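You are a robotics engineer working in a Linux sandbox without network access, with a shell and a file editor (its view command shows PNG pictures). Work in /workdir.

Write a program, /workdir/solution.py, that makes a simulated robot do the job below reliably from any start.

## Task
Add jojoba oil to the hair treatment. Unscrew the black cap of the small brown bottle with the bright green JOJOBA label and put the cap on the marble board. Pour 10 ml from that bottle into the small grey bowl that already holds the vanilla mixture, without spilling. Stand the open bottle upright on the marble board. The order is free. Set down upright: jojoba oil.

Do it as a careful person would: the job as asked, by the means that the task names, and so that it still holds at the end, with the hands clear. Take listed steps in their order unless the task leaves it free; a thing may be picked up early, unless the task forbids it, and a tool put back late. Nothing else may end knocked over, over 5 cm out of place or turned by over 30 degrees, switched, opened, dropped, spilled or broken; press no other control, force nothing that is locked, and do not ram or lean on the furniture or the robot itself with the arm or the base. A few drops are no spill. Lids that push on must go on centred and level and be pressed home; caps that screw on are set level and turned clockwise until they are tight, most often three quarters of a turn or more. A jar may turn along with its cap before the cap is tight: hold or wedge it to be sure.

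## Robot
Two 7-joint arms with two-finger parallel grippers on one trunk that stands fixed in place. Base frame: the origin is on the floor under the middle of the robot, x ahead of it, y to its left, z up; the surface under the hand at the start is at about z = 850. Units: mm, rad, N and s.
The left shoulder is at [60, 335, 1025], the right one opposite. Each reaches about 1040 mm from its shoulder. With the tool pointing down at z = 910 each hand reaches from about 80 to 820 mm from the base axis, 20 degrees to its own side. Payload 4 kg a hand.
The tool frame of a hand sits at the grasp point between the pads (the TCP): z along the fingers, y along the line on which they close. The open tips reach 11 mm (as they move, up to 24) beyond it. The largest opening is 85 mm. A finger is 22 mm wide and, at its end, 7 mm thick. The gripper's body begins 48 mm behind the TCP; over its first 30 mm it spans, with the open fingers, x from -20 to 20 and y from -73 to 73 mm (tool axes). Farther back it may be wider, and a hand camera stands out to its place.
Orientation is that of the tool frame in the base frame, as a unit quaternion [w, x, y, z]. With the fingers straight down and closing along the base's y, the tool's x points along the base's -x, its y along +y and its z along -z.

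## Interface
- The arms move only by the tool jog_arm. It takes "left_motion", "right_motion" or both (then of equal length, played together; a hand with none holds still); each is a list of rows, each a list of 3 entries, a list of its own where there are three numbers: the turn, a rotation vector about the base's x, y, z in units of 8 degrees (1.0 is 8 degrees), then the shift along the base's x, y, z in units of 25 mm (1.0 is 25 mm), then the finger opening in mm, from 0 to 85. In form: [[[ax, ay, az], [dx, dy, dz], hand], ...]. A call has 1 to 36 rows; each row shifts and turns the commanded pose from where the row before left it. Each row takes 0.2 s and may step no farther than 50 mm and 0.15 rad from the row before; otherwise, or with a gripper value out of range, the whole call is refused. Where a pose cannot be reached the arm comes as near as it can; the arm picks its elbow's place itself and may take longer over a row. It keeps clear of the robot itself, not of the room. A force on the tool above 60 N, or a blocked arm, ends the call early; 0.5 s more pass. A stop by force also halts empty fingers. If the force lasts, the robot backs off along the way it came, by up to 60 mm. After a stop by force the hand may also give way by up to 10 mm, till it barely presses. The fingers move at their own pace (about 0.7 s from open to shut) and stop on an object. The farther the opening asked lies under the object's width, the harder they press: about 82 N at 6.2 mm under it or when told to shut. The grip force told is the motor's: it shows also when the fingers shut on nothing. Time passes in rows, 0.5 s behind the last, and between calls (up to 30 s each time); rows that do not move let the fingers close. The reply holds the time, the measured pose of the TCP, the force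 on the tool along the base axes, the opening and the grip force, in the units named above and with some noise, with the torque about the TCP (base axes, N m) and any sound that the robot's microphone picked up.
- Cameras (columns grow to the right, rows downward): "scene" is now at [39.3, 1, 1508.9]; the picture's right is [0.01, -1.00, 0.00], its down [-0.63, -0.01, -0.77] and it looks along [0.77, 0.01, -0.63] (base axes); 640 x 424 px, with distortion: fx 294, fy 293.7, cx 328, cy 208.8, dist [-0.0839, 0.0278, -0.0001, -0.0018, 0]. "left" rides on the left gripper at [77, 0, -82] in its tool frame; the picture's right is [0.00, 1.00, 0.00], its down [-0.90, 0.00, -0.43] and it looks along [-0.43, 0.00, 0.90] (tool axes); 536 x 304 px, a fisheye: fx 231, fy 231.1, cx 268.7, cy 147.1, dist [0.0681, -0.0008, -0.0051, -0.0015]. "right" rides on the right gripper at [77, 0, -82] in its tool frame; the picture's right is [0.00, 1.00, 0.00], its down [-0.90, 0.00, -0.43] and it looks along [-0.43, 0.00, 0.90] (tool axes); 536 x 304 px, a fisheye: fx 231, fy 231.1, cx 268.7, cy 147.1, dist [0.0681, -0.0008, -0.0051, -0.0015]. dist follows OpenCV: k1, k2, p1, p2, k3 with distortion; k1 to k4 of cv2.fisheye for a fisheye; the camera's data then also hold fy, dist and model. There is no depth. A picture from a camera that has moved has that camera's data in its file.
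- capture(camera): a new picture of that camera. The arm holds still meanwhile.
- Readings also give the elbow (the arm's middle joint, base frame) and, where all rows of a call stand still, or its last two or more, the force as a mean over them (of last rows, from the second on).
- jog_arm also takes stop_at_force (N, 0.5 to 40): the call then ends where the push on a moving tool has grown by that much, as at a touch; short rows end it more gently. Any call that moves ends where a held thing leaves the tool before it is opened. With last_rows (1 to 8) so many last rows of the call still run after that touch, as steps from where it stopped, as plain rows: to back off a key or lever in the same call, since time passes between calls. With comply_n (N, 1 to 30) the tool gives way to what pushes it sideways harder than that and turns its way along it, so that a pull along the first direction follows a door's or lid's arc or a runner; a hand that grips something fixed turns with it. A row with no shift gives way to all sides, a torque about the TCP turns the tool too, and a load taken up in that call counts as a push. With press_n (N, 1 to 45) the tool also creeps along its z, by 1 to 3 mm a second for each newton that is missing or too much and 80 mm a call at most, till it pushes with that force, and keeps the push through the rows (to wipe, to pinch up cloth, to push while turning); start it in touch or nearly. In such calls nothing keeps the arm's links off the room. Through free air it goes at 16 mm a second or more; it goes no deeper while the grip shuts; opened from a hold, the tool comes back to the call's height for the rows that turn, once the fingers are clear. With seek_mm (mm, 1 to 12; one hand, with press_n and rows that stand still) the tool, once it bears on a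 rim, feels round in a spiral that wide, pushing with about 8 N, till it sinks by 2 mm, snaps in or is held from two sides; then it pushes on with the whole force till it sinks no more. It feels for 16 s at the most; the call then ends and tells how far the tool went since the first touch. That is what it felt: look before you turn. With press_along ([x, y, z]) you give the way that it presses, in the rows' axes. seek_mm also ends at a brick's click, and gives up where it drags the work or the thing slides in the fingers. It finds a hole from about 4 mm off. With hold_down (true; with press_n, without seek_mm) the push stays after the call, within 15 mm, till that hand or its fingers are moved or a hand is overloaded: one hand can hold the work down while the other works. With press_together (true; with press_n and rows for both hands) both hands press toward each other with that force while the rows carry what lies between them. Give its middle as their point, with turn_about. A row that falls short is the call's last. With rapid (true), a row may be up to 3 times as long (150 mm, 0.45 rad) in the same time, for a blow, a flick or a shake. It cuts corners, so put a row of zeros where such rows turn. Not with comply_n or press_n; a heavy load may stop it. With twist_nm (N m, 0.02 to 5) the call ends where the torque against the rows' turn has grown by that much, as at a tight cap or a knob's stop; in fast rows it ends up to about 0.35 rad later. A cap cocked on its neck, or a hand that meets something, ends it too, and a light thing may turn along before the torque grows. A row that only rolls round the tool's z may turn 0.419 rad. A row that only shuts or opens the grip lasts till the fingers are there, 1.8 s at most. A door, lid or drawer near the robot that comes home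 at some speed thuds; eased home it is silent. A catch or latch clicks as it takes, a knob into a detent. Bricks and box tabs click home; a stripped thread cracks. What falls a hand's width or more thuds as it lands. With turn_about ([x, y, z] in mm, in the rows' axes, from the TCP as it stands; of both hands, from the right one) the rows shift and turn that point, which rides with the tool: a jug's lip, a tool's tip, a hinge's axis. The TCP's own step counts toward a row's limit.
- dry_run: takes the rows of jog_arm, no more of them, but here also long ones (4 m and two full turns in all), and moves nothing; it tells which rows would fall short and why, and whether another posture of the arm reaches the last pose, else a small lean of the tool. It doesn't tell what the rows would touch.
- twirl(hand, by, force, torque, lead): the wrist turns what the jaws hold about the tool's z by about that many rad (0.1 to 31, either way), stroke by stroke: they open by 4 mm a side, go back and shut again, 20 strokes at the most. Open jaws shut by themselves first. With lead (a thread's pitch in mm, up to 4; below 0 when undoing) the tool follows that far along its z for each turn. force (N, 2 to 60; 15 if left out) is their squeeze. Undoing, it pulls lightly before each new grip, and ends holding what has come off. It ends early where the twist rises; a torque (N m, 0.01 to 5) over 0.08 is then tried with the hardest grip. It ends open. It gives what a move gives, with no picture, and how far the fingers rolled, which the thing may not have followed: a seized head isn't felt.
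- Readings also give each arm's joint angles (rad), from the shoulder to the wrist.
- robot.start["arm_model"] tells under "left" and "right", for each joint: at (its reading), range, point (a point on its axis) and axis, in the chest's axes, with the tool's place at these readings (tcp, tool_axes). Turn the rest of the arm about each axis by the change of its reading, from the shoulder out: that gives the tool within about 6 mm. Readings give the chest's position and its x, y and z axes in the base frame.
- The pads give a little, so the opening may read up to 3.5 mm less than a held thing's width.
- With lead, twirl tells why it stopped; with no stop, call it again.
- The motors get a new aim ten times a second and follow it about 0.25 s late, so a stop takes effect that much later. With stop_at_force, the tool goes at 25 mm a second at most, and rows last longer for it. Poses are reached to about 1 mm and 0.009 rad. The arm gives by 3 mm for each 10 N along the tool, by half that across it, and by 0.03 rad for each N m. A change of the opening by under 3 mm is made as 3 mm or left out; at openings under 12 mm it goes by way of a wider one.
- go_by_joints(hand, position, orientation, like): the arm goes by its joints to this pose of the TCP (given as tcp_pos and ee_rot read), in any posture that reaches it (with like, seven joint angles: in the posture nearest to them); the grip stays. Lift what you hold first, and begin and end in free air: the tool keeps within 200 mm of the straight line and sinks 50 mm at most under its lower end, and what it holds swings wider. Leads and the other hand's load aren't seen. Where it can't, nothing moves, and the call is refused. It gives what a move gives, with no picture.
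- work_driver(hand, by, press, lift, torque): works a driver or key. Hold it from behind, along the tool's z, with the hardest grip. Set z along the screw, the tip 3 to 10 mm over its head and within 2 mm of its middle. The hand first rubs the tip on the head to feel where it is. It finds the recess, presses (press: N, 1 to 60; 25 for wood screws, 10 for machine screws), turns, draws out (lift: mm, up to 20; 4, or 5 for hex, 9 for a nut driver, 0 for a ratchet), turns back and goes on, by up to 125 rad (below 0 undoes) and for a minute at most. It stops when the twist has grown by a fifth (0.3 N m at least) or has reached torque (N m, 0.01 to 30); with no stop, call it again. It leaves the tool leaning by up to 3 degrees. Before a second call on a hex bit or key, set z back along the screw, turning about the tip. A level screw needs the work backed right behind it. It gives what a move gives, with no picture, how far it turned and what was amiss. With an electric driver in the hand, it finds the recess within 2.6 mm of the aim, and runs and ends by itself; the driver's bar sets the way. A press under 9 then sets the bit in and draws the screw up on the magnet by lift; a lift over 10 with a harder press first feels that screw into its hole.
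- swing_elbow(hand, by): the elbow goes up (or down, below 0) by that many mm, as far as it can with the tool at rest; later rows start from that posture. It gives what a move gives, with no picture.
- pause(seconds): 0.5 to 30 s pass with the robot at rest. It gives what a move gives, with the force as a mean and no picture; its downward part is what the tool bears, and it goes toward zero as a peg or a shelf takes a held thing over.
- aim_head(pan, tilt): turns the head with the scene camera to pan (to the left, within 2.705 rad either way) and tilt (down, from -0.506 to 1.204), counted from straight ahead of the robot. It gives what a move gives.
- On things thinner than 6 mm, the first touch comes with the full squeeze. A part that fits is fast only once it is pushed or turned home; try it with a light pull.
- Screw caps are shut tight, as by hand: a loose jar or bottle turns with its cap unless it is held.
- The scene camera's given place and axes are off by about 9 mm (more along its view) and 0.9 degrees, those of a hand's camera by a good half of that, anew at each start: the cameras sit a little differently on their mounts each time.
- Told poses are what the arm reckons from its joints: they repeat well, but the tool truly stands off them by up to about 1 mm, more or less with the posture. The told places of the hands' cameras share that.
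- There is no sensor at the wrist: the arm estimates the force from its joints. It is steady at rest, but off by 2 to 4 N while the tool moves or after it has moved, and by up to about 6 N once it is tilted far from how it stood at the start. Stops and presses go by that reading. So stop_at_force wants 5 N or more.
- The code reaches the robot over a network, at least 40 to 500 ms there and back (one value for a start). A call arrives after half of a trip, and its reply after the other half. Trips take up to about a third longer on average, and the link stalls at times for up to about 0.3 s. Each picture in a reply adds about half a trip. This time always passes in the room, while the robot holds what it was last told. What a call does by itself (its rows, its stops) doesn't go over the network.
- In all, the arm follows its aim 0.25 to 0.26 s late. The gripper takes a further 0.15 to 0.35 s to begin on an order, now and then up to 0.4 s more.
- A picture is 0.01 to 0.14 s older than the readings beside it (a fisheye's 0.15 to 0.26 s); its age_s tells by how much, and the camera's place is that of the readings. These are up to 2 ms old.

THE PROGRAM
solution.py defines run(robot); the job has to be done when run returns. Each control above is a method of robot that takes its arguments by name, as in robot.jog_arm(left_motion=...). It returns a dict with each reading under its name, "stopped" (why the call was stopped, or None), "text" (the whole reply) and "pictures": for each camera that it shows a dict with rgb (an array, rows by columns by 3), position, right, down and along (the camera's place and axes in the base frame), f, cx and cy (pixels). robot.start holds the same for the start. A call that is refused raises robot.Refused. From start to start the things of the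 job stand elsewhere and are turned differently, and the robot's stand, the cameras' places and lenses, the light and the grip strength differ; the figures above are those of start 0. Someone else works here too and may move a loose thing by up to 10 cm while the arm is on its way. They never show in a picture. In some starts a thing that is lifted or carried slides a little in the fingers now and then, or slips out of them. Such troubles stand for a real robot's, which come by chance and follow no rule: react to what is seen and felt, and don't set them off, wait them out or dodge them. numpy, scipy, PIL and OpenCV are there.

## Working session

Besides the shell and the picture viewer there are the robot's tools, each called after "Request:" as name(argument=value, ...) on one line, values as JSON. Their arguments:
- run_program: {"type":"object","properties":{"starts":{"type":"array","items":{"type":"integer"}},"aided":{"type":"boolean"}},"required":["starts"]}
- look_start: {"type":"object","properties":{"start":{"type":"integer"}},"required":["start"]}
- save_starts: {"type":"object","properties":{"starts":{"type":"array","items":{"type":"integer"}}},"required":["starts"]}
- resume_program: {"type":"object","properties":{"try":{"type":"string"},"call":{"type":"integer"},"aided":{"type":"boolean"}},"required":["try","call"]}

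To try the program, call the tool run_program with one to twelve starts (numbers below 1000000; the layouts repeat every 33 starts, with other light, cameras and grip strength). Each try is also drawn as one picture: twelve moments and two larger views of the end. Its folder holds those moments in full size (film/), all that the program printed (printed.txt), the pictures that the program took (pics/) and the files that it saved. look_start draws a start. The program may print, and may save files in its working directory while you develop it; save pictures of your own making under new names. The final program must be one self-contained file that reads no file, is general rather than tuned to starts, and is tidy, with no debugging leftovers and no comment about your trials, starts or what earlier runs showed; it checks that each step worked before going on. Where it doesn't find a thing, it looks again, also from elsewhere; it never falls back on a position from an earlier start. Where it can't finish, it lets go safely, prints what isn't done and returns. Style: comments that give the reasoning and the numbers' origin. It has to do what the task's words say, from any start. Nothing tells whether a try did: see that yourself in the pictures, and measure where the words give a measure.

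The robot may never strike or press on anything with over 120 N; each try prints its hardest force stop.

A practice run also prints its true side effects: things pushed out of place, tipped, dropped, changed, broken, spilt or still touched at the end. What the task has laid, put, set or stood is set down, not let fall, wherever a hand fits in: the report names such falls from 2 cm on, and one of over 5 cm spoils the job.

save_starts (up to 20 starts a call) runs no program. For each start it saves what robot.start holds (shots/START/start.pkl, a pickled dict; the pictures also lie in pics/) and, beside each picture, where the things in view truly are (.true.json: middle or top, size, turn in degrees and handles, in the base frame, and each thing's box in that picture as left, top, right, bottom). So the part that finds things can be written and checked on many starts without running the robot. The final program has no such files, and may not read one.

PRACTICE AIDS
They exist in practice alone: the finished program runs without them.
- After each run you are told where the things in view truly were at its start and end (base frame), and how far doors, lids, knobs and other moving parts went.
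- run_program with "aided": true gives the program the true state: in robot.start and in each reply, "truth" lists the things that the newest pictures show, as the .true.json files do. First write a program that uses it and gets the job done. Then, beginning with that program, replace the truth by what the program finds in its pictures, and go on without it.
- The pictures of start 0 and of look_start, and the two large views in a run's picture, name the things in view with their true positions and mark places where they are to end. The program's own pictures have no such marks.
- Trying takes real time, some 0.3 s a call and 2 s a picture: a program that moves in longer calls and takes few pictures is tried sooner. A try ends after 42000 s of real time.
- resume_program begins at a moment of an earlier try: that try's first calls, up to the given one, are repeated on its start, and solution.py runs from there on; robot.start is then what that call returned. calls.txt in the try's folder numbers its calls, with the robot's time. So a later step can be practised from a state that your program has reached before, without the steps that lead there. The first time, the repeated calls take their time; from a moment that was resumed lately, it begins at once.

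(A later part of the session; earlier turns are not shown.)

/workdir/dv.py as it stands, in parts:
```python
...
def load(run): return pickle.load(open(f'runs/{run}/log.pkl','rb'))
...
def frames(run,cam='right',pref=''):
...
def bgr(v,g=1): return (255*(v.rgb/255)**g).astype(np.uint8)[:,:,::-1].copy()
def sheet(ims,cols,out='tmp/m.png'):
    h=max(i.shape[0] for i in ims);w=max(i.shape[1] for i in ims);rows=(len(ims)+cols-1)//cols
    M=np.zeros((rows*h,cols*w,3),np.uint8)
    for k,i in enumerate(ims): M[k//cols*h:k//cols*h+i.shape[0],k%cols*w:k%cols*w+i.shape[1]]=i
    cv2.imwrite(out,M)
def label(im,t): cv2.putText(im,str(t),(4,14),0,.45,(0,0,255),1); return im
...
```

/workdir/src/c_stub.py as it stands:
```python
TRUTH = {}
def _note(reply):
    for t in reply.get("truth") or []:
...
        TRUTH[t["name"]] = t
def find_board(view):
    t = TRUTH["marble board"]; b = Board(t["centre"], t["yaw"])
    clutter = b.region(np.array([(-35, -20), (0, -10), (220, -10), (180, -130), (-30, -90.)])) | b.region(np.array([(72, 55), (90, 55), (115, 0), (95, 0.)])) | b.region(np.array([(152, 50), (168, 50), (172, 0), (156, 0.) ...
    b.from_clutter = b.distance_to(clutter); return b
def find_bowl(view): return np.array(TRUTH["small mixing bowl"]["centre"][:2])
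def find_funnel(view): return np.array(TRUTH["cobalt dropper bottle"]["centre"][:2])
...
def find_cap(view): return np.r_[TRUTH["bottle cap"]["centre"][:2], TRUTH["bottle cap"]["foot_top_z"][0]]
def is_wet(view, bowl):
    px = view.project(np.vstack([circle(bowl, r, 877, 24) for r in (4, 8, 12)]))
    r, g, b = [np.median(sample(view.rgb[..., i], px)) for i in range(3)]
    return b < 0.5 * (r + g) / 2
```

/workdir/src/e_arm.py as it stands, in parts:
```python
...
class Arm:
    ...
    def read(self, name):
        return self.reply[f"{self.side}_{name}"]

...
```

```bash
cd /workdir && cat > t13.py <<'E'
from dv import *
import sys
for run in('012_start9','012_start13'):
    print(run)
    for i,(n,tag,k,r) in enumerate(load(run)):
        if 'left_tcp_pos' in r and (n!='jog_arm' or not tag.startswith('unscrew')):
            print(i,n[:5],tag,'L',np.round(r['left_joint angles'],1),np.round(r['left_elbow']),'R',np.round(r['right_joint angles'],1),np.round(r['right_elbow']))
    print([(v.i,v.tag,v.T['funnel']['centre']) for v in frames(run) if 'funnel' in v.fresh][-3:])
E
python3 t13.py | cut -c1-170; python3 - <<'E'
import os; os.chdir('/workdir')
exec(open('dv.py').read())
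for run in sorted(glob.glob('runs/012*')):
    L=[l[3] for l in load(run[5:]) if 'left_tcp_pos' in l[3]]
    print(run[9:],'min elbow z',min(r['left_elbow'][2] for r in L),min(r['right_elbow'][2] for r in L),'Lrest',np.round(L[-1]['left_joint angles'],1),np.round(L[-1]['left_elbow']),'maxq',np.abs([r['right_joint angles'] for r in L]).max(0).round(1))
E
```

```text
012_start9
0 start  L [-0.   0.3 -0.6  1.3  0.2  1.7  2.5] [ 178.  337. 1429.] R [ 1.5 -0.2  0.8  1.4  0.1  1.9  2.5] [  60. -399. 1440.]
1 jog_a survey:378 L [-0.2  0.1 -0.2  1.4  0.   1.6  0.9] [ 115.  349. 1442.] R [ 1.5 -0.2  0.8  1.4  0.1  1.9  2.5] [  60. -399. 1440.]
2 go_by survey:379 L [-0.2  0.1 -0.2  1.4  0.   1.6  0.9] [ 115.  349. 1442.] R [ 0.7 -0.1  0.1  1.7 -2.6 -0.9  2.3] [  33. -360. 1444.]
5 jog_a survey:384 L [-0.2  0.1 -0.2  1.4  0.   1.6  0.9] [ 115.  349. 1442.] R [ 0.1  0.1 -0.   1.8 -3.1 -0.6  3. ] [  94. -332. 1444.]
8 jog_a take_bottle:397 L [-0.2  0.1 -0.2  1.4  0.   1.6  0.9] [ 115.  349. 1442.] R [ 0.9  0.3 -0.2  2.1 -1.3 -1.   0.7] [ 150. -229. 1423.]
10 jog_a take_bottle:400 L [-0.2  0.1 -0.2  1.4  0.   1.6  0.9] [ 115.  349. 1442.] R [ 0.9  0.8 -0.2  2.2 -0.9 -1.2  0.2] [ 252.  -99. 1319.]
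12 jog_a take_bottle:404 L [-0.2  0.1 -0.2  1.4  0.   1.6  0.9] [ 115.  349. 1442.] R [ 0.8  0.9 -0.1  2.  -0.8 -1.1  0.3] [ 290. -104. 1295.]
14 jog_a take_bottle:406 L [-0.2  0.1 -0.2  1.4  0.   1.6  0.9] [ 115.  349. 1442.] R [ 0.8  0.9 -0.1  2.  -0.8 -1.1  0.3] [ 290. -105. 1296.]
18 twirl unscrew:418 L [ 0.6  0.8  0.2  0.9 -0.1  1.4 -1.5] [ 322.  166. 1311.] R [ 0.8  0.9 -0.1  2.  -0.8 -1.1  0.3] [ 290. -105. 1296.]
21 twirl unscrew:418 L [ 0.2  0.9 -0.8  0.9  0.6  1.5 -1.9] [ 385.  260. 1282.] R [ 0.8  0.9 -0.1  2.  -0.8 -1.1  0.3] [ 289. -105. 1297.]
24 twirl unscrew:418 L [ 0.2  0.9 -0.7  0.9  0.5  1.5 -1.8] [ 381.  256. 1287.] R [ 0.8  0.9 -0.1  2.  -0.8 -1.1  0.3] [ 289. -105. 1297.]
27 twirl unscrew:418 L [ 0.3  0.9 -0.6  0.9  0.5  1.5 -1.8] [ 376.  252. 1291.] R [ 0.8  0.9 -0.1  2.  -0.8 -1.1  0.3] [ 288. -105. 1298.]
30 twirl unscrew:418 L [ 0.2  0.9 -0.7  0.9  0.6  1.5 -1.8] [ 383.  258. 1285.] R [ 0.8  0.9 -0.1  2.  -0.8 -1.1  0.3] [ 288. -105. 1298.]
35 jog_a put_cap:451 L [ 0.6  1.2 -0.9  0.4  0.9  1.5 -0.2] [ 377.  104. 1184.] R [ 0.8  0.9 -0.1  2.  -0.8 -1.1  0.3] [ 288. -105. 1298.]
37 jog_a put_cap:453 L [ 0.6  1.2 -0.9  0.5  0.9  1.5 -0.2] [ 384.  111. 1181.] R [ 0.8  0.9 -0.1  2.  -0.8 -1.1  0.3] [ 288. -105. 1298.]
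38 jog_a put_cap:454 L [ 0.6  1.2 -0.9  0.5  0.9  1.4 -0.2] [ 386.  113. 1178.] R [ 0.8  0.9 -0.1  2.  -0.8 -1.1  0.3] [ 288. -105. 1298.]
39 jog_a put_cap:455 L [ 0.6  1.2 -0.9  0.5  0.9  1.5 -0.2] [ 386.  112. 1178.] R [ 0.8  0.9 -0.1  2.  -0.8 -1.1  0.3] [ 288. -105. 1298.]
40 jog_a put_cap:457 L [ 0.6  1.1 -0.9  0.4  0.8  1.6 -0.2] [ 371.  110. 1203.] R [ 0.8  0.9 -0.1  2.  -0.8 -1.1  0.3] [ 288. -105. 1298.]
41 jog_a put_cap:459 L [ 0.8  1.1 -0.9  0.   0.8  1.8 -0. ] [ 338.   74. 1210.] R [ 0.8  0.9 -0.1  2.  -0.8 -1.1  0.3] [ 288. -105. 1298.]
43 jog_a pour:492 L [ 0.8  1.1 -0.9  0.   0.8  1.8 -0. ] [ 338.   74. 1210.] R [ 0.8  0.7 -0.1  2.  -0.9 -1.   0.4] [ 255. -138. 1344.]
45 jog_a pour:494 L [ 0.8  1.1 -0.9  0.   0.8  1.6 -0.1] [ 329.   64. 1209.] R [-0.   0.6 -0.1  2.2  0.6 -0.8 -0. ] [ 291. -347. 1376.]
47 jog_a pour:492 L [ 0.8  1.1 -0.9  0.   0.8  1.7 -0.1] [ 323.   65. 1219.] R [-0.   0.5 -0.1  2.2  0.7 -0.8 -0.1] [ 259. -344. 1395.]
49 jog_a pour:494 L [ 0.8  1.1 -0.9  0.   0.9  1.5 -0.1] [ 320.   56. 1211.] R [-0.3  0.5 -0.2  2.1  1.1 -0.7 -0.3] [ 268. -393. 1385.]
51 jog_a pour:492 L [ 0.8  1.1 -0.9 -0.   0.8  1.5 -0.1] [ 314.   62. 1227.] R [-0.7  0.5 -0.8  2.1  1.2 -0.3 -0.3] [ 217. -474. 1387.]
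53 jog_a pour:494 L [ 0.9  1.1 -0.9  0.   0.9  1.4 -0.1] [ 308.   54. 1223.] R [-1.   0.8 -1.2  2.   1.5 -0.1 -0.5] [ 223. -576. 1325.]
462 jog_a  L [ 0.9  1.  -1.   0.   0.9  1.5 -0. ] [ 302.   64. 1244.] R [-1.   0.5 -1.3  2.1  1.4  0.1 -0.8] [ 152. -495. 1401.]
[(15, 'take_bottle:410', [829.0, -311.0, 963.0]), (33, 'unscrew:429', [829.0, -311.0, 963.0]), (44, 'pour:493', [829.0, -311.0, 963.0])]
012_start13
0 start  L [-0.4  0.3 -1.   1.4  0.2  1.5  2.6] [ 157.  375. 1432.] R [ 0.6  0.2 -0.   1.2  0.   1.7  2.5] [ 129. -286. 1437.]
1 jog_a survey:378 L [-0.5  0.2 -0.5  1.4  0.1  1.6  0.9] [ 115.  364. 1441.] R [ 0.6  0.2 -0.   1.2  0.   1.7  2.5] [ 129. -286. 1437.]
2 go_by survey:379 L [-0.5  0.2 -0.5  1.4  0.1  1.6  0.9] [ 115.  364. 1441.] R [ 0.7 -0.1  0.1  1.8 -2.6 -0.9  2.3] [  32. -361. 1444.]
5 jog_a survey:384 L [-0.5  0.2 -0.5  1.4  0.1  1.6  0.9] [ 115.  364. 1441.] R [ 0.7  0.1  0.1  1.8 -2.8 -0.7  2.5] [  85. -316. 1445.]
8 jog_a take_bottle:397 L [-0.5  0.2 -0.5  1.4  0.1  1.6  0.9] [ 115.  364. 1441.] R [ 1.5  0.5  0.3  1.9 -1.6 -0.9  0.9] [  80. -146. 1403.]
10 jog_a take_bottle:400 L [-0.5  0.2 -0.5  1.4  0.1  1.6  0.9] [ 115.  364. 1441.] R [ 1.4  0.8  0.2  2.  -1.3 -0.9  0.3] [ 110.  -20. 1305.]
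12 jog_a take_bottle:404 L [-0.5  0.2 -0.5  1.4  0.1  1.6  0.9] [ 115.  364. 1441.] R [ 1.3  0.9  0.3  1.8 -1.2 -0.8  0.3] [ 154.   -8. 1278.]
14 jog_a take_bottle:406 L [-0.5  0.2 -0.5  1.4  0.1  1.6  0.9] [ 115.  364. 1441.] R [ 1.3  0.9  0.3  1.8 -1.2 -0.8  0.3] [ 153.   -8. 1279.]
18 twirl unscrew:418 L [ 0.4  0.6 -0.   1.4  0.   1.2 -1.4] [ 282.  248. 1373.] R [ 1.3  0.9  0.3  1.8 -1.2 -0.8  0.3] [ 153.   -8. 1279.]
21 twirl unscrew:418 L [-0.   0.7 -0.8  1.3  0.5  1.3 -1.8] [ 338.  350. 1340.] R [ 1.3  0.9  0.3  1.8 -1.2 -0.8  0.3] [ 153.   -8. 1280.]
24 twirl unscrew:418 L [-0.1  0.8 -0.9  1.3  0.6  1.3 -1.9] [ 349.  364. 1329.] R [ 1.3  0.9  0.3  1.8 -1.2 -0.8  0.3] [ 153.   -9. 1280.]
27 twirl unscrew:418 L [-0.1  0.8 -0.9  1.3  0.6  1.3 -1.9] [ 348.  364. 1330.] R [ 1.3  0.9  0.3  1.8 -1.2 -0.8  0.3] [ 152.   -9. 1281.]
30 twirl unscrew:418 L [-0.1  0.8 -0.9  1.3  0.6  1.3 -1.9] [ 348.  364. 1330.] R [ 1.3  0.9  0.3  1.8 -1.2 -0.8  0.3] [ 152.   -9. 1281.]
35 jog_a put_cap:451 L [ 0.5  1.2 -1.1  0.4  1.   1.6 -0.2] [ 406.  144. 1177.] R [ 1.3  0.9  0.3  1.8 -1.2 -0.8  0.3] [ 152.   -9. 1281.]
37 jog_a put_cap:453 L [ 0.5  1.2 -1.1  0.5  1.1  1.5 -0.2] [ 414.  152. 1168.] R [ 1.3  0.9  0.3  1.8 -1.2 -0.8  0.3] [ 152.   -9. 1281.]
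38 jog_a put_cap:454 L [ 0.5  1.2 -1.1  0.5  1.1  1.5 -0.3] [ 416.  154. 1166.] R [ 1.3  0.9  0.3  1.8 -1.2 -0.8  0.3] [ 152.   -9. 1281.]
39 jog_a put_cap:455 L [ 0.5  1.2 -1.1  0.5  1.1  1.5 -0.3] [ 416.  154. 1166.] R [ 1.3  0.9  0.3  1.8 -1.2 -0.8  0.3] [ 152.   -9. 1281.]
40 jog_a put_cap:457 L [ 0.5  1.2 -1.1  0.4  1.   1.6 -0.2] [ 402.  155. 1197.] R [ 1.3  0.9  0.3  1.8 -1.2 -0.8  0.3] [ 152.   -9. 1281.]
41 jog_a put_cap:459 L [ 0.7  1.1 -1.   0.   1.   1.8 -0. ] [ 359.  104. 1216.] R [ 1.3  0.9  0.3  1.8 -1.2 -0.8  0.3] [ 152.   -9. 1281.]
163 jog_a  L [ 0.7  1.1 -1.  -0.   1.1  2.   0. ] [ 352.   88. 1207.] R [ 0.4  0.1 -0.3  1.8 -2.8 -0.7  2.5] [  92. -322. 1444.]
[(13, 'take_bottle:405', [509.0, -9.0, 963.0]), (15, 'take_bottle:410', [509.0, -9.0, 963.0]), (33, 'unscrew:429', [509.0, -9.0, 963.0])]
start0 min elbow z 1144.2 1209.0 Lrest [-1.   0.6 -1.7  1.4  0.6  1.8  0.3] [ 184.  534. 1372.] maxq [1.7 1.1 1.1 2.  2.9 1.7 2.8]
start10 min elbow z 1200.9 1268.9 Lrest [-1.   0.4 -1.4  1.3  0.4  1.7  0.6] [ 136.  461. 1418.] maxq [1.1 1.  1.3 2.3 3.1 1.6 3. ]
start12 min elbow z 1162.0 997.9 Lrest [-1.   0.6 -1.7  1.4  0.6  1.8  0.3] [ 179.  533. 1374.] maxq [1.6 1.6 1.8 2.  2.9 1.8 2.7]
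start13 min elbow z 1166.1 1278.1 Lrest [ 0.7  1.1 -1.  -0.   1.1  2.   0. ] [ 352.   88. 1207.] maxq [1.5 0.9 0.3 2.  2.8 1.7 2.5]
start2 min elbow z 1177.1 1298.7 Lrest [-1.   0.6 -1.7  1.4  0.6  1.8  0.3] [ 180.  535. 1372.] maxq [1.3 0.9 1.4 2.5 3.  1.7 3.1]
start3 min elbow z 1163.9 1273.0 Lrest [-1.   0.6 -1.7  1.4  0.6  1.8  0.3] [ 179.  533. 1374.] maxq [1.4 0.9 0.4 2.4 3.1 1.8 3. ]
start4 min elbow z 1181.0 1291.9 Lrest [-1.   0.6 -1.7  1.4  0.6  1.8  0.3] [ 182.  533. 1373.] maxq [1.8 0.9 1.4 2.4 2.6 1.8 2.9]
start5 min elbow z 1194.0 1293.9 Lrest [-1.   0.5 -1.5  1.4  0.5  1.8  0.4] [ 151.  494. 1402.] maxq [1.1 0.9 1.2 2.5 2.9 1.8 3. ]
start6 min elbow z 1153.1 1212.1 Lrest [-1.   0.6 -1.7  1.3  0.6  1.8  0.3] [ 181.  533. 1373.] maxq [1.6 1.1 1.  2.  2.8 1.7 2.7]
start7 min elbow z 1156.9 1189.1 Lrest [-1.   0.6 -1.7  1.3  0.6  1.8  0.3] [ 185.  535. 1371.] maxq [1.5 1.2 0.6 2.2 2.9 1.7 2.8]
start8 min elbow z 1165.1 1215.0 Lrest [-1.   0.6 -1.7  1.3  0.6  1.8  0.3] [ 185.  537. 1370.] maxq [1.2 1.1 0.7 2.3 2.7 1.6 2.7]
start9 min elbow z 1177.9 1294.9 Lrest [ 0.9  1.  -1.   0.   0.9  1.5 -0. ] [ 302.   64. 1244.] maxq [1.5 0.9 1.3 2.2 3.1 1.9 3. ]
```

View /workdir/runs/012_start13/film.png

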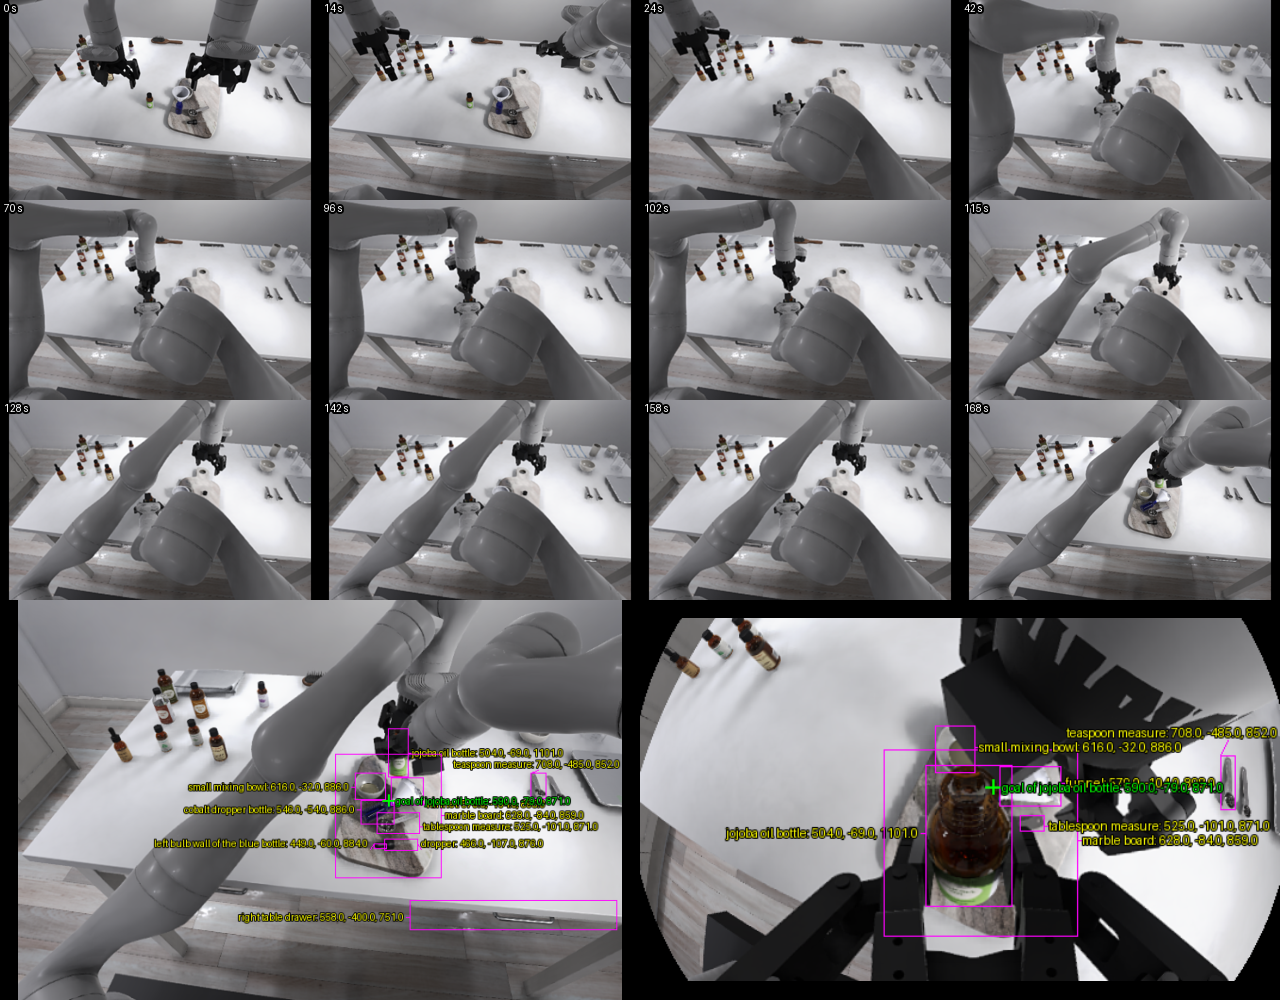

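```bash
cd /workdir && python3 - <<'E'
exec(open('dv.py').read())
ims=[]
for run in ('012_start0','012_start4','012_start13','011_start14'):
    F=frames(run); L=frames(run,'left')
    ims+=[label(bgr(v),f'{run[4:]} {v.i} {v.tag}') for v in (F[0],F[1],L[0])]
sheet(ims,3)
E
```

```text
(no output)
```

View /workdir/tmp/m.png

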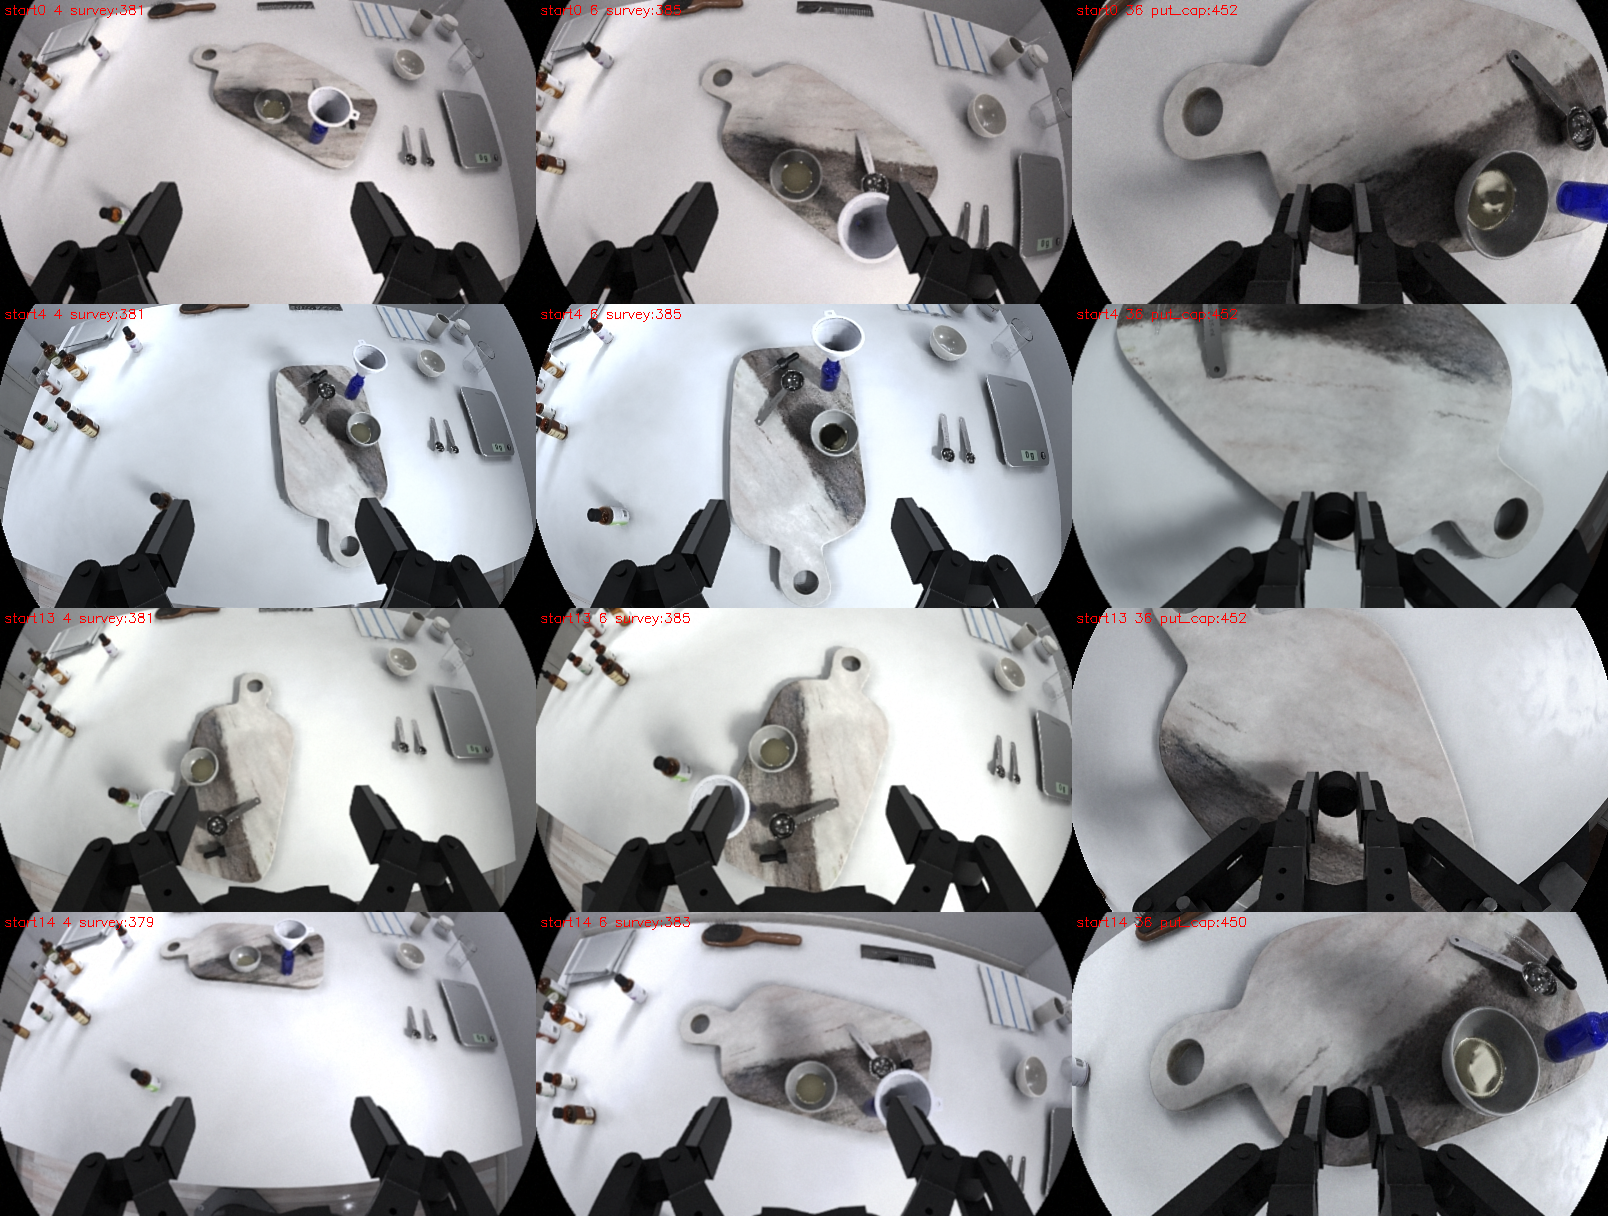

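```bash
cd /workdir; ls; cat build.sh; wc -l src/*; cat src/a_head.py src/b_view.py
```

```text
__pycache__
base.py
build.sh
cam.py
dv.py
exp1.py
exp2.py
exp3.py
exp4.py
exp5.py
exp6.py
geo.py
mont.py
pics
runs
shots
show.py
solution.py
src
start0
t1.py
t10.py
t11.py
t12.py
t13.py
t2.py
t3.py
t4.py
t5.py
t6.py
t7.py
t8.py
t9.py
tab.py
tmp
vis.py
#!/bin/bash
# build.sh stub|dev|final
cd /workdir/src
case $1 in
 stub) cat a_head.py b_view.py c_stub.py d_shape.py e_arm.py f_job.py z_dev.py;;
 dev) cat a_head.py b_view.py c_find.py d_shape.py e_arm.py f_job.py z_dev.py $2;;
 final) cat a_head.py b_view.py c_find.py d_shape.py e_arm.py f_job.py;;
esac > ../solution.py
   60 src/a_head.py
   81 src/b_view.py
   19 src/c_stub.py
   93 src/d_shape.py
   66 src/e_arm.py
  305 src/f_job.py
   31 src/z_dev.py
  655 total
import cv2
import numpy as np
from scipy import ndimage
from scipy.optimize import least_squares
from scipy.spatial.transform import Rotation

TABLE, BOARD, RIM, FUNNEL_TOP = 850.0, 868.0, 904.0, 1000.0
BOTTLE_TOP, CAP_TOP, LIP_RADIUS = 82.0, 85.0, 7.0
BOARD_OUTLINE = np.array([
    (-230, 75), (-222, 100), (-205, 114), (-185, 116), (-160, 109), (-131, 96), (-118, 106), (-102, 128),
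    (-82, 141), (-55, 145), (-30, 140), (100, 100), (180, 76), (208, 63), (224, 44), (230, 20), (226, -20),
    (197, -112), (180, -135), (155, -144), (130, -143), (-100, -65), (-130, -47), (-145, -25), (-148, 28),
    (-205, 42), (-223, 55)], float)
BOARD_BAND = np.array([(-135, -20), (-100, -8), (0, 2), (40, 11), (110, 13), (222, 35), (226, -38), (150, -45),
                       (60, -75), (-20, -90), (-100, -64), (-128, -46)], float)
BOARD_HOLE = (-190, 77, 18)
UP = np.array([0.0, 0.0, 1.0])
SHOULDER = {"left": np.array([60.0, 335, 1025]), "right": np.array([60.0, -335, 1025])}


def level(heading):
    return np.array([np.cos(np.radians(heading)), np.sin(np.radians(heading)), 0.0])


def bearing(vector):
    return np.degrees(np.arctan2(vector[1], vector[0]))


def turned(axis, degrees):
    return Rotation.from_rotvec(np.radians(degrees) * np.asarray(axis, float)).as_matrix()


def facing(heading, pitch):
    """Tool axes with the fingers toward `heading`, `pitch` below level, closing level, the camera on top."""
    ahead, cos, sin = level(heading), np.cos(np.radians(pitch)), np.sin(np.radians(pitch))
    x, z = ahead * sin + UP * cos, ahead * cos - UP * sin
    return np.c_[x, np.cross(z, x), z]


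def shifted(pose, shift):
    return pose[0] + shift, pose[1]


def between(start, end, step, turn):
    """Poses after `start` up to `end`, at most `step` mm and `turn` degrees apart."""
    shift, spin = end[0] - start[0], Rotation.from_matrix(end[1] @ start[1].T).as_rotvec()
    count = int(np.ceil(max(np.linalg.norm(shift) / step, np.degrees(np.linalg.norm(spin)) / turn, 1)))
    return [(start[0] + shift * part, Rotation.from_rotvec(spin * part).as_matrix() @ start[1])
            for part in np.arange(1, count + 1) / count]


def along(start, poses, step, turn):
    return [pose for a, b in zip([start, *poses], poses) for pose in between(a, b, step, turn)]


def circle(centre, radius, height, count):
    angles = np.linspace(0, 2 * np.pi, count, endpoint=False)
    return np.c_[centre[0] + radius * np.cos(angles), centre[1] + radius * np.sin(angles), np.full(count, height)]


CAMERA_AT = np.array([77.0, 0.0, -82.0])
CAMERA_AXES = np.array([[0, 1, 0], [-0.9026, 0, -0.4305], [-0.4305, 0, 0.9026]]).T


class View:
    def __init__(self, picture, mount=np.zeros(6)):
        self.rgb = picture["rgb"].astype(np.float32)
        self.grey = self.rgb.mean(2)
        self.focal = np.array([picture["f"], picture["fy"]])
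        self.middle = np.array([picture["cx"], picture["cy"]])
        self.dist = np.array(picture["dist"], float)
        self.fisheye = picture["model"] == "fisheye"
        self.told = np.array(picture["position"], float), np.c_[picture["right"], picture["down"], picture["along"]]
        tool_axes = self.told[1] @ CAMERA_AXES.T
        self.tool = self.told[0] - tool_axes @ CAMERA_AT, tool_axes
        self.remount(mount)

    def remount(self, mount):
        self.place = self.told[0] + self.told[1] @ mount[:3]
        self.axes = self.told[1] @ Rotation.from_rotvec(mount[3:]).as_matrix()
        return self

    def project(self, points):
        q, k = (np.asarray(points, float) - self.place) @ self.axes, self.dist
        if self.fisheye:
            off = np.maximum(np.hypot(q[..., 0], q[..., 1]), 1e-9)
            angle = np.arctan2(off, q[..., 2])
            gain = np.polyval([k[3], k[2], k[1], k[0], 1], np.minimum(angle, 1.5) ** 2)
            flat = q[..., :2] * (angle * gain / off)[..., None]
        else:
            flat = q[..., :2] / np.maximum(q[..., 2:], 1e-3)
            flat = flat * np.polyval([k[4], k[1], k[0], 1], np.minimum((flat ** 2).sum(-1), 4))[..., None]
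        return flat * self.focal + self.middle

    def on_plane(self, pixels, height):
        undistort = cv2.fisheye.undistortPoints if self.fisheye else cv2.undistortPoints
        flat = undistort(((np.asarray(pixels, float) - self.middle) / self.focal).reshape(-1, 1, 2), np.eye(3), self.dist)
        rays = np.c_[flat[:, 0], np.ones(len(flat))] @ self.axes.T
        return self.place + rays * (height - self.place[2]) / np.minimum(rays[:, 2:], -1e-3)


def sample(image, pixels):
    return ndimage.map_coordinates(image, [pixels[..., 1], pixels[..., 0]], order=1, mode="nearest")


def find_edges(image, pixels, normals, reach):
    steps = np.arange(-reach - 2, reach + 2.01, 0.5)
    profiles = sample(image, pixels[:, None] + steps[:, None] * normals[:, None])
    rise = 2 * ndimage.gaussian_filter1d(profiles, 1.5, axis=1, order=1)
    peak, row = np.argmax(rise[:, 4:-4], axis=1) + 4, np.arange(len(pixels))
    before, top, after = rise[row, peak - 1], rise[row, peak], rise[row, peak + 1]
    offset = steps[peak] + 0.25 * np.clip((before - after) / np.minimum(before - 2 * top + after, -1e-6), -2, 2)
    return pixels + offset[:, None] * normals, top


def fit_mount(view):
    edges = [((-10.45, 42.6, -22.2), (-10.45, 42.6, 7.8), 12), ((-4.45, 42.6, 10.8), (6, 42.6, 10.8), 8),
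             ((9, 44.1, 10.8), (9, 49.25, 10.8), 6), ((9, 50.75, 9.3), (9, 50.75, 6.3), 2)]
    points = np.vstack([np.linspace(a, b, count) for a, b, count in edges])
    tangents = np.vstack([np.tile(np.subtract(b, a) / 100, (count, 1)) for a, b, count in edges])
    points = view.tool[0] + np.vstack([points, points * (1, -1, 1)]) @ view.tool[1].T
    tangents = np.vstack([tangents, tangents * (-1, 1, -1)]) @ view.tool[1].T
    view.remount(np.zeros(6))
    run = view.project(points + tangents) - view.project(points)
    normals = run[:, ::-1] * (1, -1) / np.linalg.norm(run, axis=1, keepdims=True)
    shifts = np.mgrid[-15:16, -15:16, -20:21:2].reshape(3, -1).T
    pixels, light = view.project(points - (shifts @ view.axes.T)[:, None]), np.log(view.grey + 20)
    contrast = sample(light, pixels + 2.5 * normals) - sample(light, pixels - 2.5 * normals)
    mount = np.r_[shifts[np.argmax(contrast.clip(-0.7, 0.7).mean(1))], 0.0, 0.0, 0.0]
    for reach in (4, 2):
        found, rise = find_edges(view.grey, view.remount(mount).project(points), normals, reach)

        def misfit(trial):
            across = ((view.remount(trial).project(points) - found) * normals).sum(1)
            return np.r_[across[rise > 8] / 0.3, trial[3:] / 0.005]

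        fit = least_squares(misfit, mount, loss="cauchy", x_scale=[1, 1, 1, 0.01, 0.01, 0.01])
        mount = fit.x
    return mount, np.sum(abs(fit.fun[:-3]) < 1.5) / len(points)
```

```bash
cd /workdir; cat src/c_stub.py src/d_shape.py src/e_arm.py
```

```text
TRUTH = {}
def _note(reply):
    for t in reply.get("truth") or []:
        if t["name"] == "bottle cap" and (max(t["size"]) > 24 or t["centre"][1] > 260): continue
        TRUTH[t["name"]] = t
def find_board(view):
    t = TRUTH["marble board"]; b = Board(t["centre"], t["yaw"])
    clutter = b.region(np.array([(-35, -20), (0, -10), (220, -10), (180, -130), (-30, -90.)])) | b.region(np.array([(72, 55), (90, 55), (115, 0), (95, 0.)])) | b.region(np.array([(152, 50), (168, 50), (172, 0), (156, 0.)]))
    b.from_clutter = b.distance_to(clutter); return b
def find_bowl(view): return np.array(TRUTH["small mixing bowl"]["centre"][:2])
def find_funnel(view): return np.array(TRUTH["cobalt dropper bottle"]["centre"][:2])
def find_bottle(view): return np.r_[TRUTH["jojoba oil bottle"]["centre"][:2], TABLE if TRUTH["jojoba oil bottle"]["foot_top_z"][0] < 862 else BOARD]
def find_cap(view): return np.r_[TRUTH["bottle cap"]["centre"][:2], TRUTH["bottle cap"]["foot_top_z"][0]]
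def is_wet(view, bowl):
    px = view.project(np.vstack([circle(bowl, r, 877, 24) for r in (4, 8, 12)]))
    r, g, b = [np.median(sample(view.rgb[..., i], px)) for i in range(3)]
    return b < 0.5 * (r + g) / 2


def block(xs, ys, zs, step=12):
    sides = [np.linspace(a, b, int(np.ceil(abs(b - a) / step)) + 1) for a, b in (xs, ys, zs)]
    return np.stack(np.meshgrid(*sides), -1).reshape(-1, 3)


def tube(radius, low, high, step):
    heights = np.linspace(low, high, int(np.ceil((high - low) / step)) + 1)
    return np.vstack([circle((0, 0), radius, z, max(8, int(2 * np.pi * radius / step))) for z in heights])


def hand_points(opening):
    tip, pad = np.interp(opening, [0, 33, 60, 85], [24, 23, 19, 11]), opening / 2
    link = np.linspace((0, pad + 30, tip - 45), (0, 67, np.interp(opening, [33, 85], [-75, -92])), 6)
    finger = np.vstack([block((-11, 11), (pad, pad + 8), (tip - 38, tip), 8),
                        block((-11, 11), (pad + 13, pad + 13), (tip - 38, tip - 6), 8),
                        link, link + (15, 0, 0), link - (15, 0, 0)])
    return np.vstack([finger, finger * (1, -1, 1), block((-20, 20), (-42, 42), (-100, -48), 20),
                      tube(37, -255, -103, 18), tube(50, -350, -270, 25), block((-55, -55), (-16, 16), (-119, -83)),
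                      block((62, 96), (-15, 15), (-116, -85), 17), block((50, 79), (-46, 46), (-165, -143), 23)])


BOTTLE_POINTS = np.vstack([tube(17, 0, 58, 8), tube(10, 68, BOTTLE_TOP, 8)])
CAP_POINTS = tube(11.3, 11, 25, 7)


def placed(poses, points):
    return np.vstack([place + points @ axes.T for place, axes in poses])


def gap(aside, above):
    return np.where((aside > 0) & (above > 0), np.hypot(aside, above), np.maximum(aside, above)).min()


class Cone:
    def __init__(self, centre, heights, radii):
        self.centre, self.heights, self.radii = np.array(centre[:2], float), heights, radii

    def gap(self, points):
        aside = np.linalg.norm(points[:, :2] - self.centre, axis=1) - np.interp(points[:, 2], self.heights, self.radii)
        return gap(aside, points[:, 2] - self.heights[-1])


def bowl_at(centre):
    return Cone(centre, (BOARD, RIM), (30, 38))


def funnel_at(centre):
    return Cone(centre, (950, FUNNEL_TOP), (16, 38))


def bottle_at(foot):
    return Cone(foot, foot[2] + np.array([56, 68, CAP_TOP]), (17, 12, 12))


def cap_at(foot):
    return Cone(foot, (foot[2], foot[2] + 15), (12, 12))


class Board:
    CELL, HALF = 2, 320

    def __init__(self, centre, yaw):
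        self.centre, self.axes = np.array([centre[0], centre[1], BOARD]), turned(UP, yaw)
        steps = np.arange(-self.HALF, self.HALF, self.CELL)
        self.cells = self.centre + np.dstack([*np.meshgrid(steps, steps), np.zeros((len(steps),) * 2)]) @ self.axes.T
        self.inside = self.region(BOARD_OUTLINE)
        hole = self.region(circle(BOARD_HOLE, BOARD_HOLE[2], 0, 16)[:, :2])
        self.from_edge = self.distance_to(~self.inside | hole)
        self.from_clutter = self.distance_to(self.region(BOARD_BAND))

    def region(self, polygon):
        corners = np.round((polygon + self.HALF) / self.CELL).astype(np.int32)
        return cv2.fillPoly(np.zeros(self.cells.shape[:2], np.uint8), [corners], 1) > 0

    def distance_to(self, region):
        return ndimage.distance_transform_edt(~region) * self.CELL

    def read(self, layer, points):
        return sample(layer, (((points - self.centre) @ self.axes)[..., :2] + self.HALF) / self.CELL)

    def gap(self, points):
        return gap(self.read(self.from_clutter, points), points[:, 2] - (BOARD + 26))

    def spots(self):
        free = np.minimum(self.from_edge, self.from_clutter)[::6, ::6]
        return self.cells[::6, ::6][free >= 25], free[free >= 25]


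def clearance(poses, points, obstacles):
    cloud = placed(poses, points)
    return min(obstacle.gap(cloud) for obstacle in obstacles)


class Trouble(Exception):
    pass


class Arm:
    def __init__(self, robot, side):
        self.robot, self.side = robot, side
        self.reply = robot.start
        self.aim, self.opening, self.holds = self.pose(), 85.0, False
        self.mount, self.mount_quality = fit_mount(View(robot.start["pictures"][side]))

    def read(self, name):
        return self.reply[f"{self.side}_{name}"]

    def pose(self):
        w, x, y, z = self.read("ee_rot")
        return np.array(self.read("tcp_pos"), float), Rotation.from_quat([x, y, z, w]).as_matrix()

    def look(self):
        view = View(self.robot.capture(camera=self.side)["pictures"][self.side], self.mount)
        if self.opening == 85 and self.mount_quality < 0.9:
            mount, quality = fit_mount(view)
            if quality > self.mount_quality:
                self.mount, self.mount_quality = mount, quality
        return view.remount(self.mount)

    def rows(self, poses, step, turn):
        stations = [self.aim, *along(self.aim, poses, step, turn)]
        return [[(Rotation.from_matrix(b[1] @ a[1].T).as_rotvec(degrees=True) / 8).tolist(),
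                 ((b[0] - a[0]) / 25).tolist(), float(self.opening)] for a, b in zip(stations, stations[1:])]

    def reaches(self, poses):
        return min(np.linalg.norm(place - 310 * axes[:, 2] - SHOULDER[self.side]) for place, axes in poses) > 250 and \
            max(np.linalg.norm(place - 310 * axes[:, 2] - SHOULDER[self.side]) for place, axes in poses) < 725

    def can_follow(self, poses):
        reply = self.robot.dry_run(**{self.side + "_motion": self.rows(poses, 1000, 60)})
        return "fall short" not in reply["text"]

    def go(self, *poses, step=25, turn=6, **options):
        rows = self.rows(poses, step, turn)
        for first in range(0, len(rows), 36):
            self.reply = self.robot.jog_arm(**{self.side + "_motion": rows[first:first + 36]}, **options)
            stopped = self.reply["stopped"] or ("out of reach" in self.reply["text"] and "out of reach")
            if stopped:
                self.aim = self.pose()
                if "stop_at_force" in options and "force" in stopped:
                    return True
                raise Trouble(f"the {self.side} arm stopped: {stopped}")
        self.aim = poses[-1]
        return False

    def grip(self, opening):
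        self.opening = opening
        self.go(self.aim)
        return self.read("gripper_width")

    def swing_to(self, pose, posture):
        x, y, z, w = Rotation.from_matrix(pose[1]).as_quat().tolist()
        self.reply = self.robot.go_by_joints(hand=self.side, position=pose[0].tolist(), orientation=[w, x, y, z],
                                             like=posture)
        self.aim = self.pose()
        if self.reply["stopped"]:
            raise Trouble(f"the {self.side} arm stopped: {self.reply['stopped']}")
```

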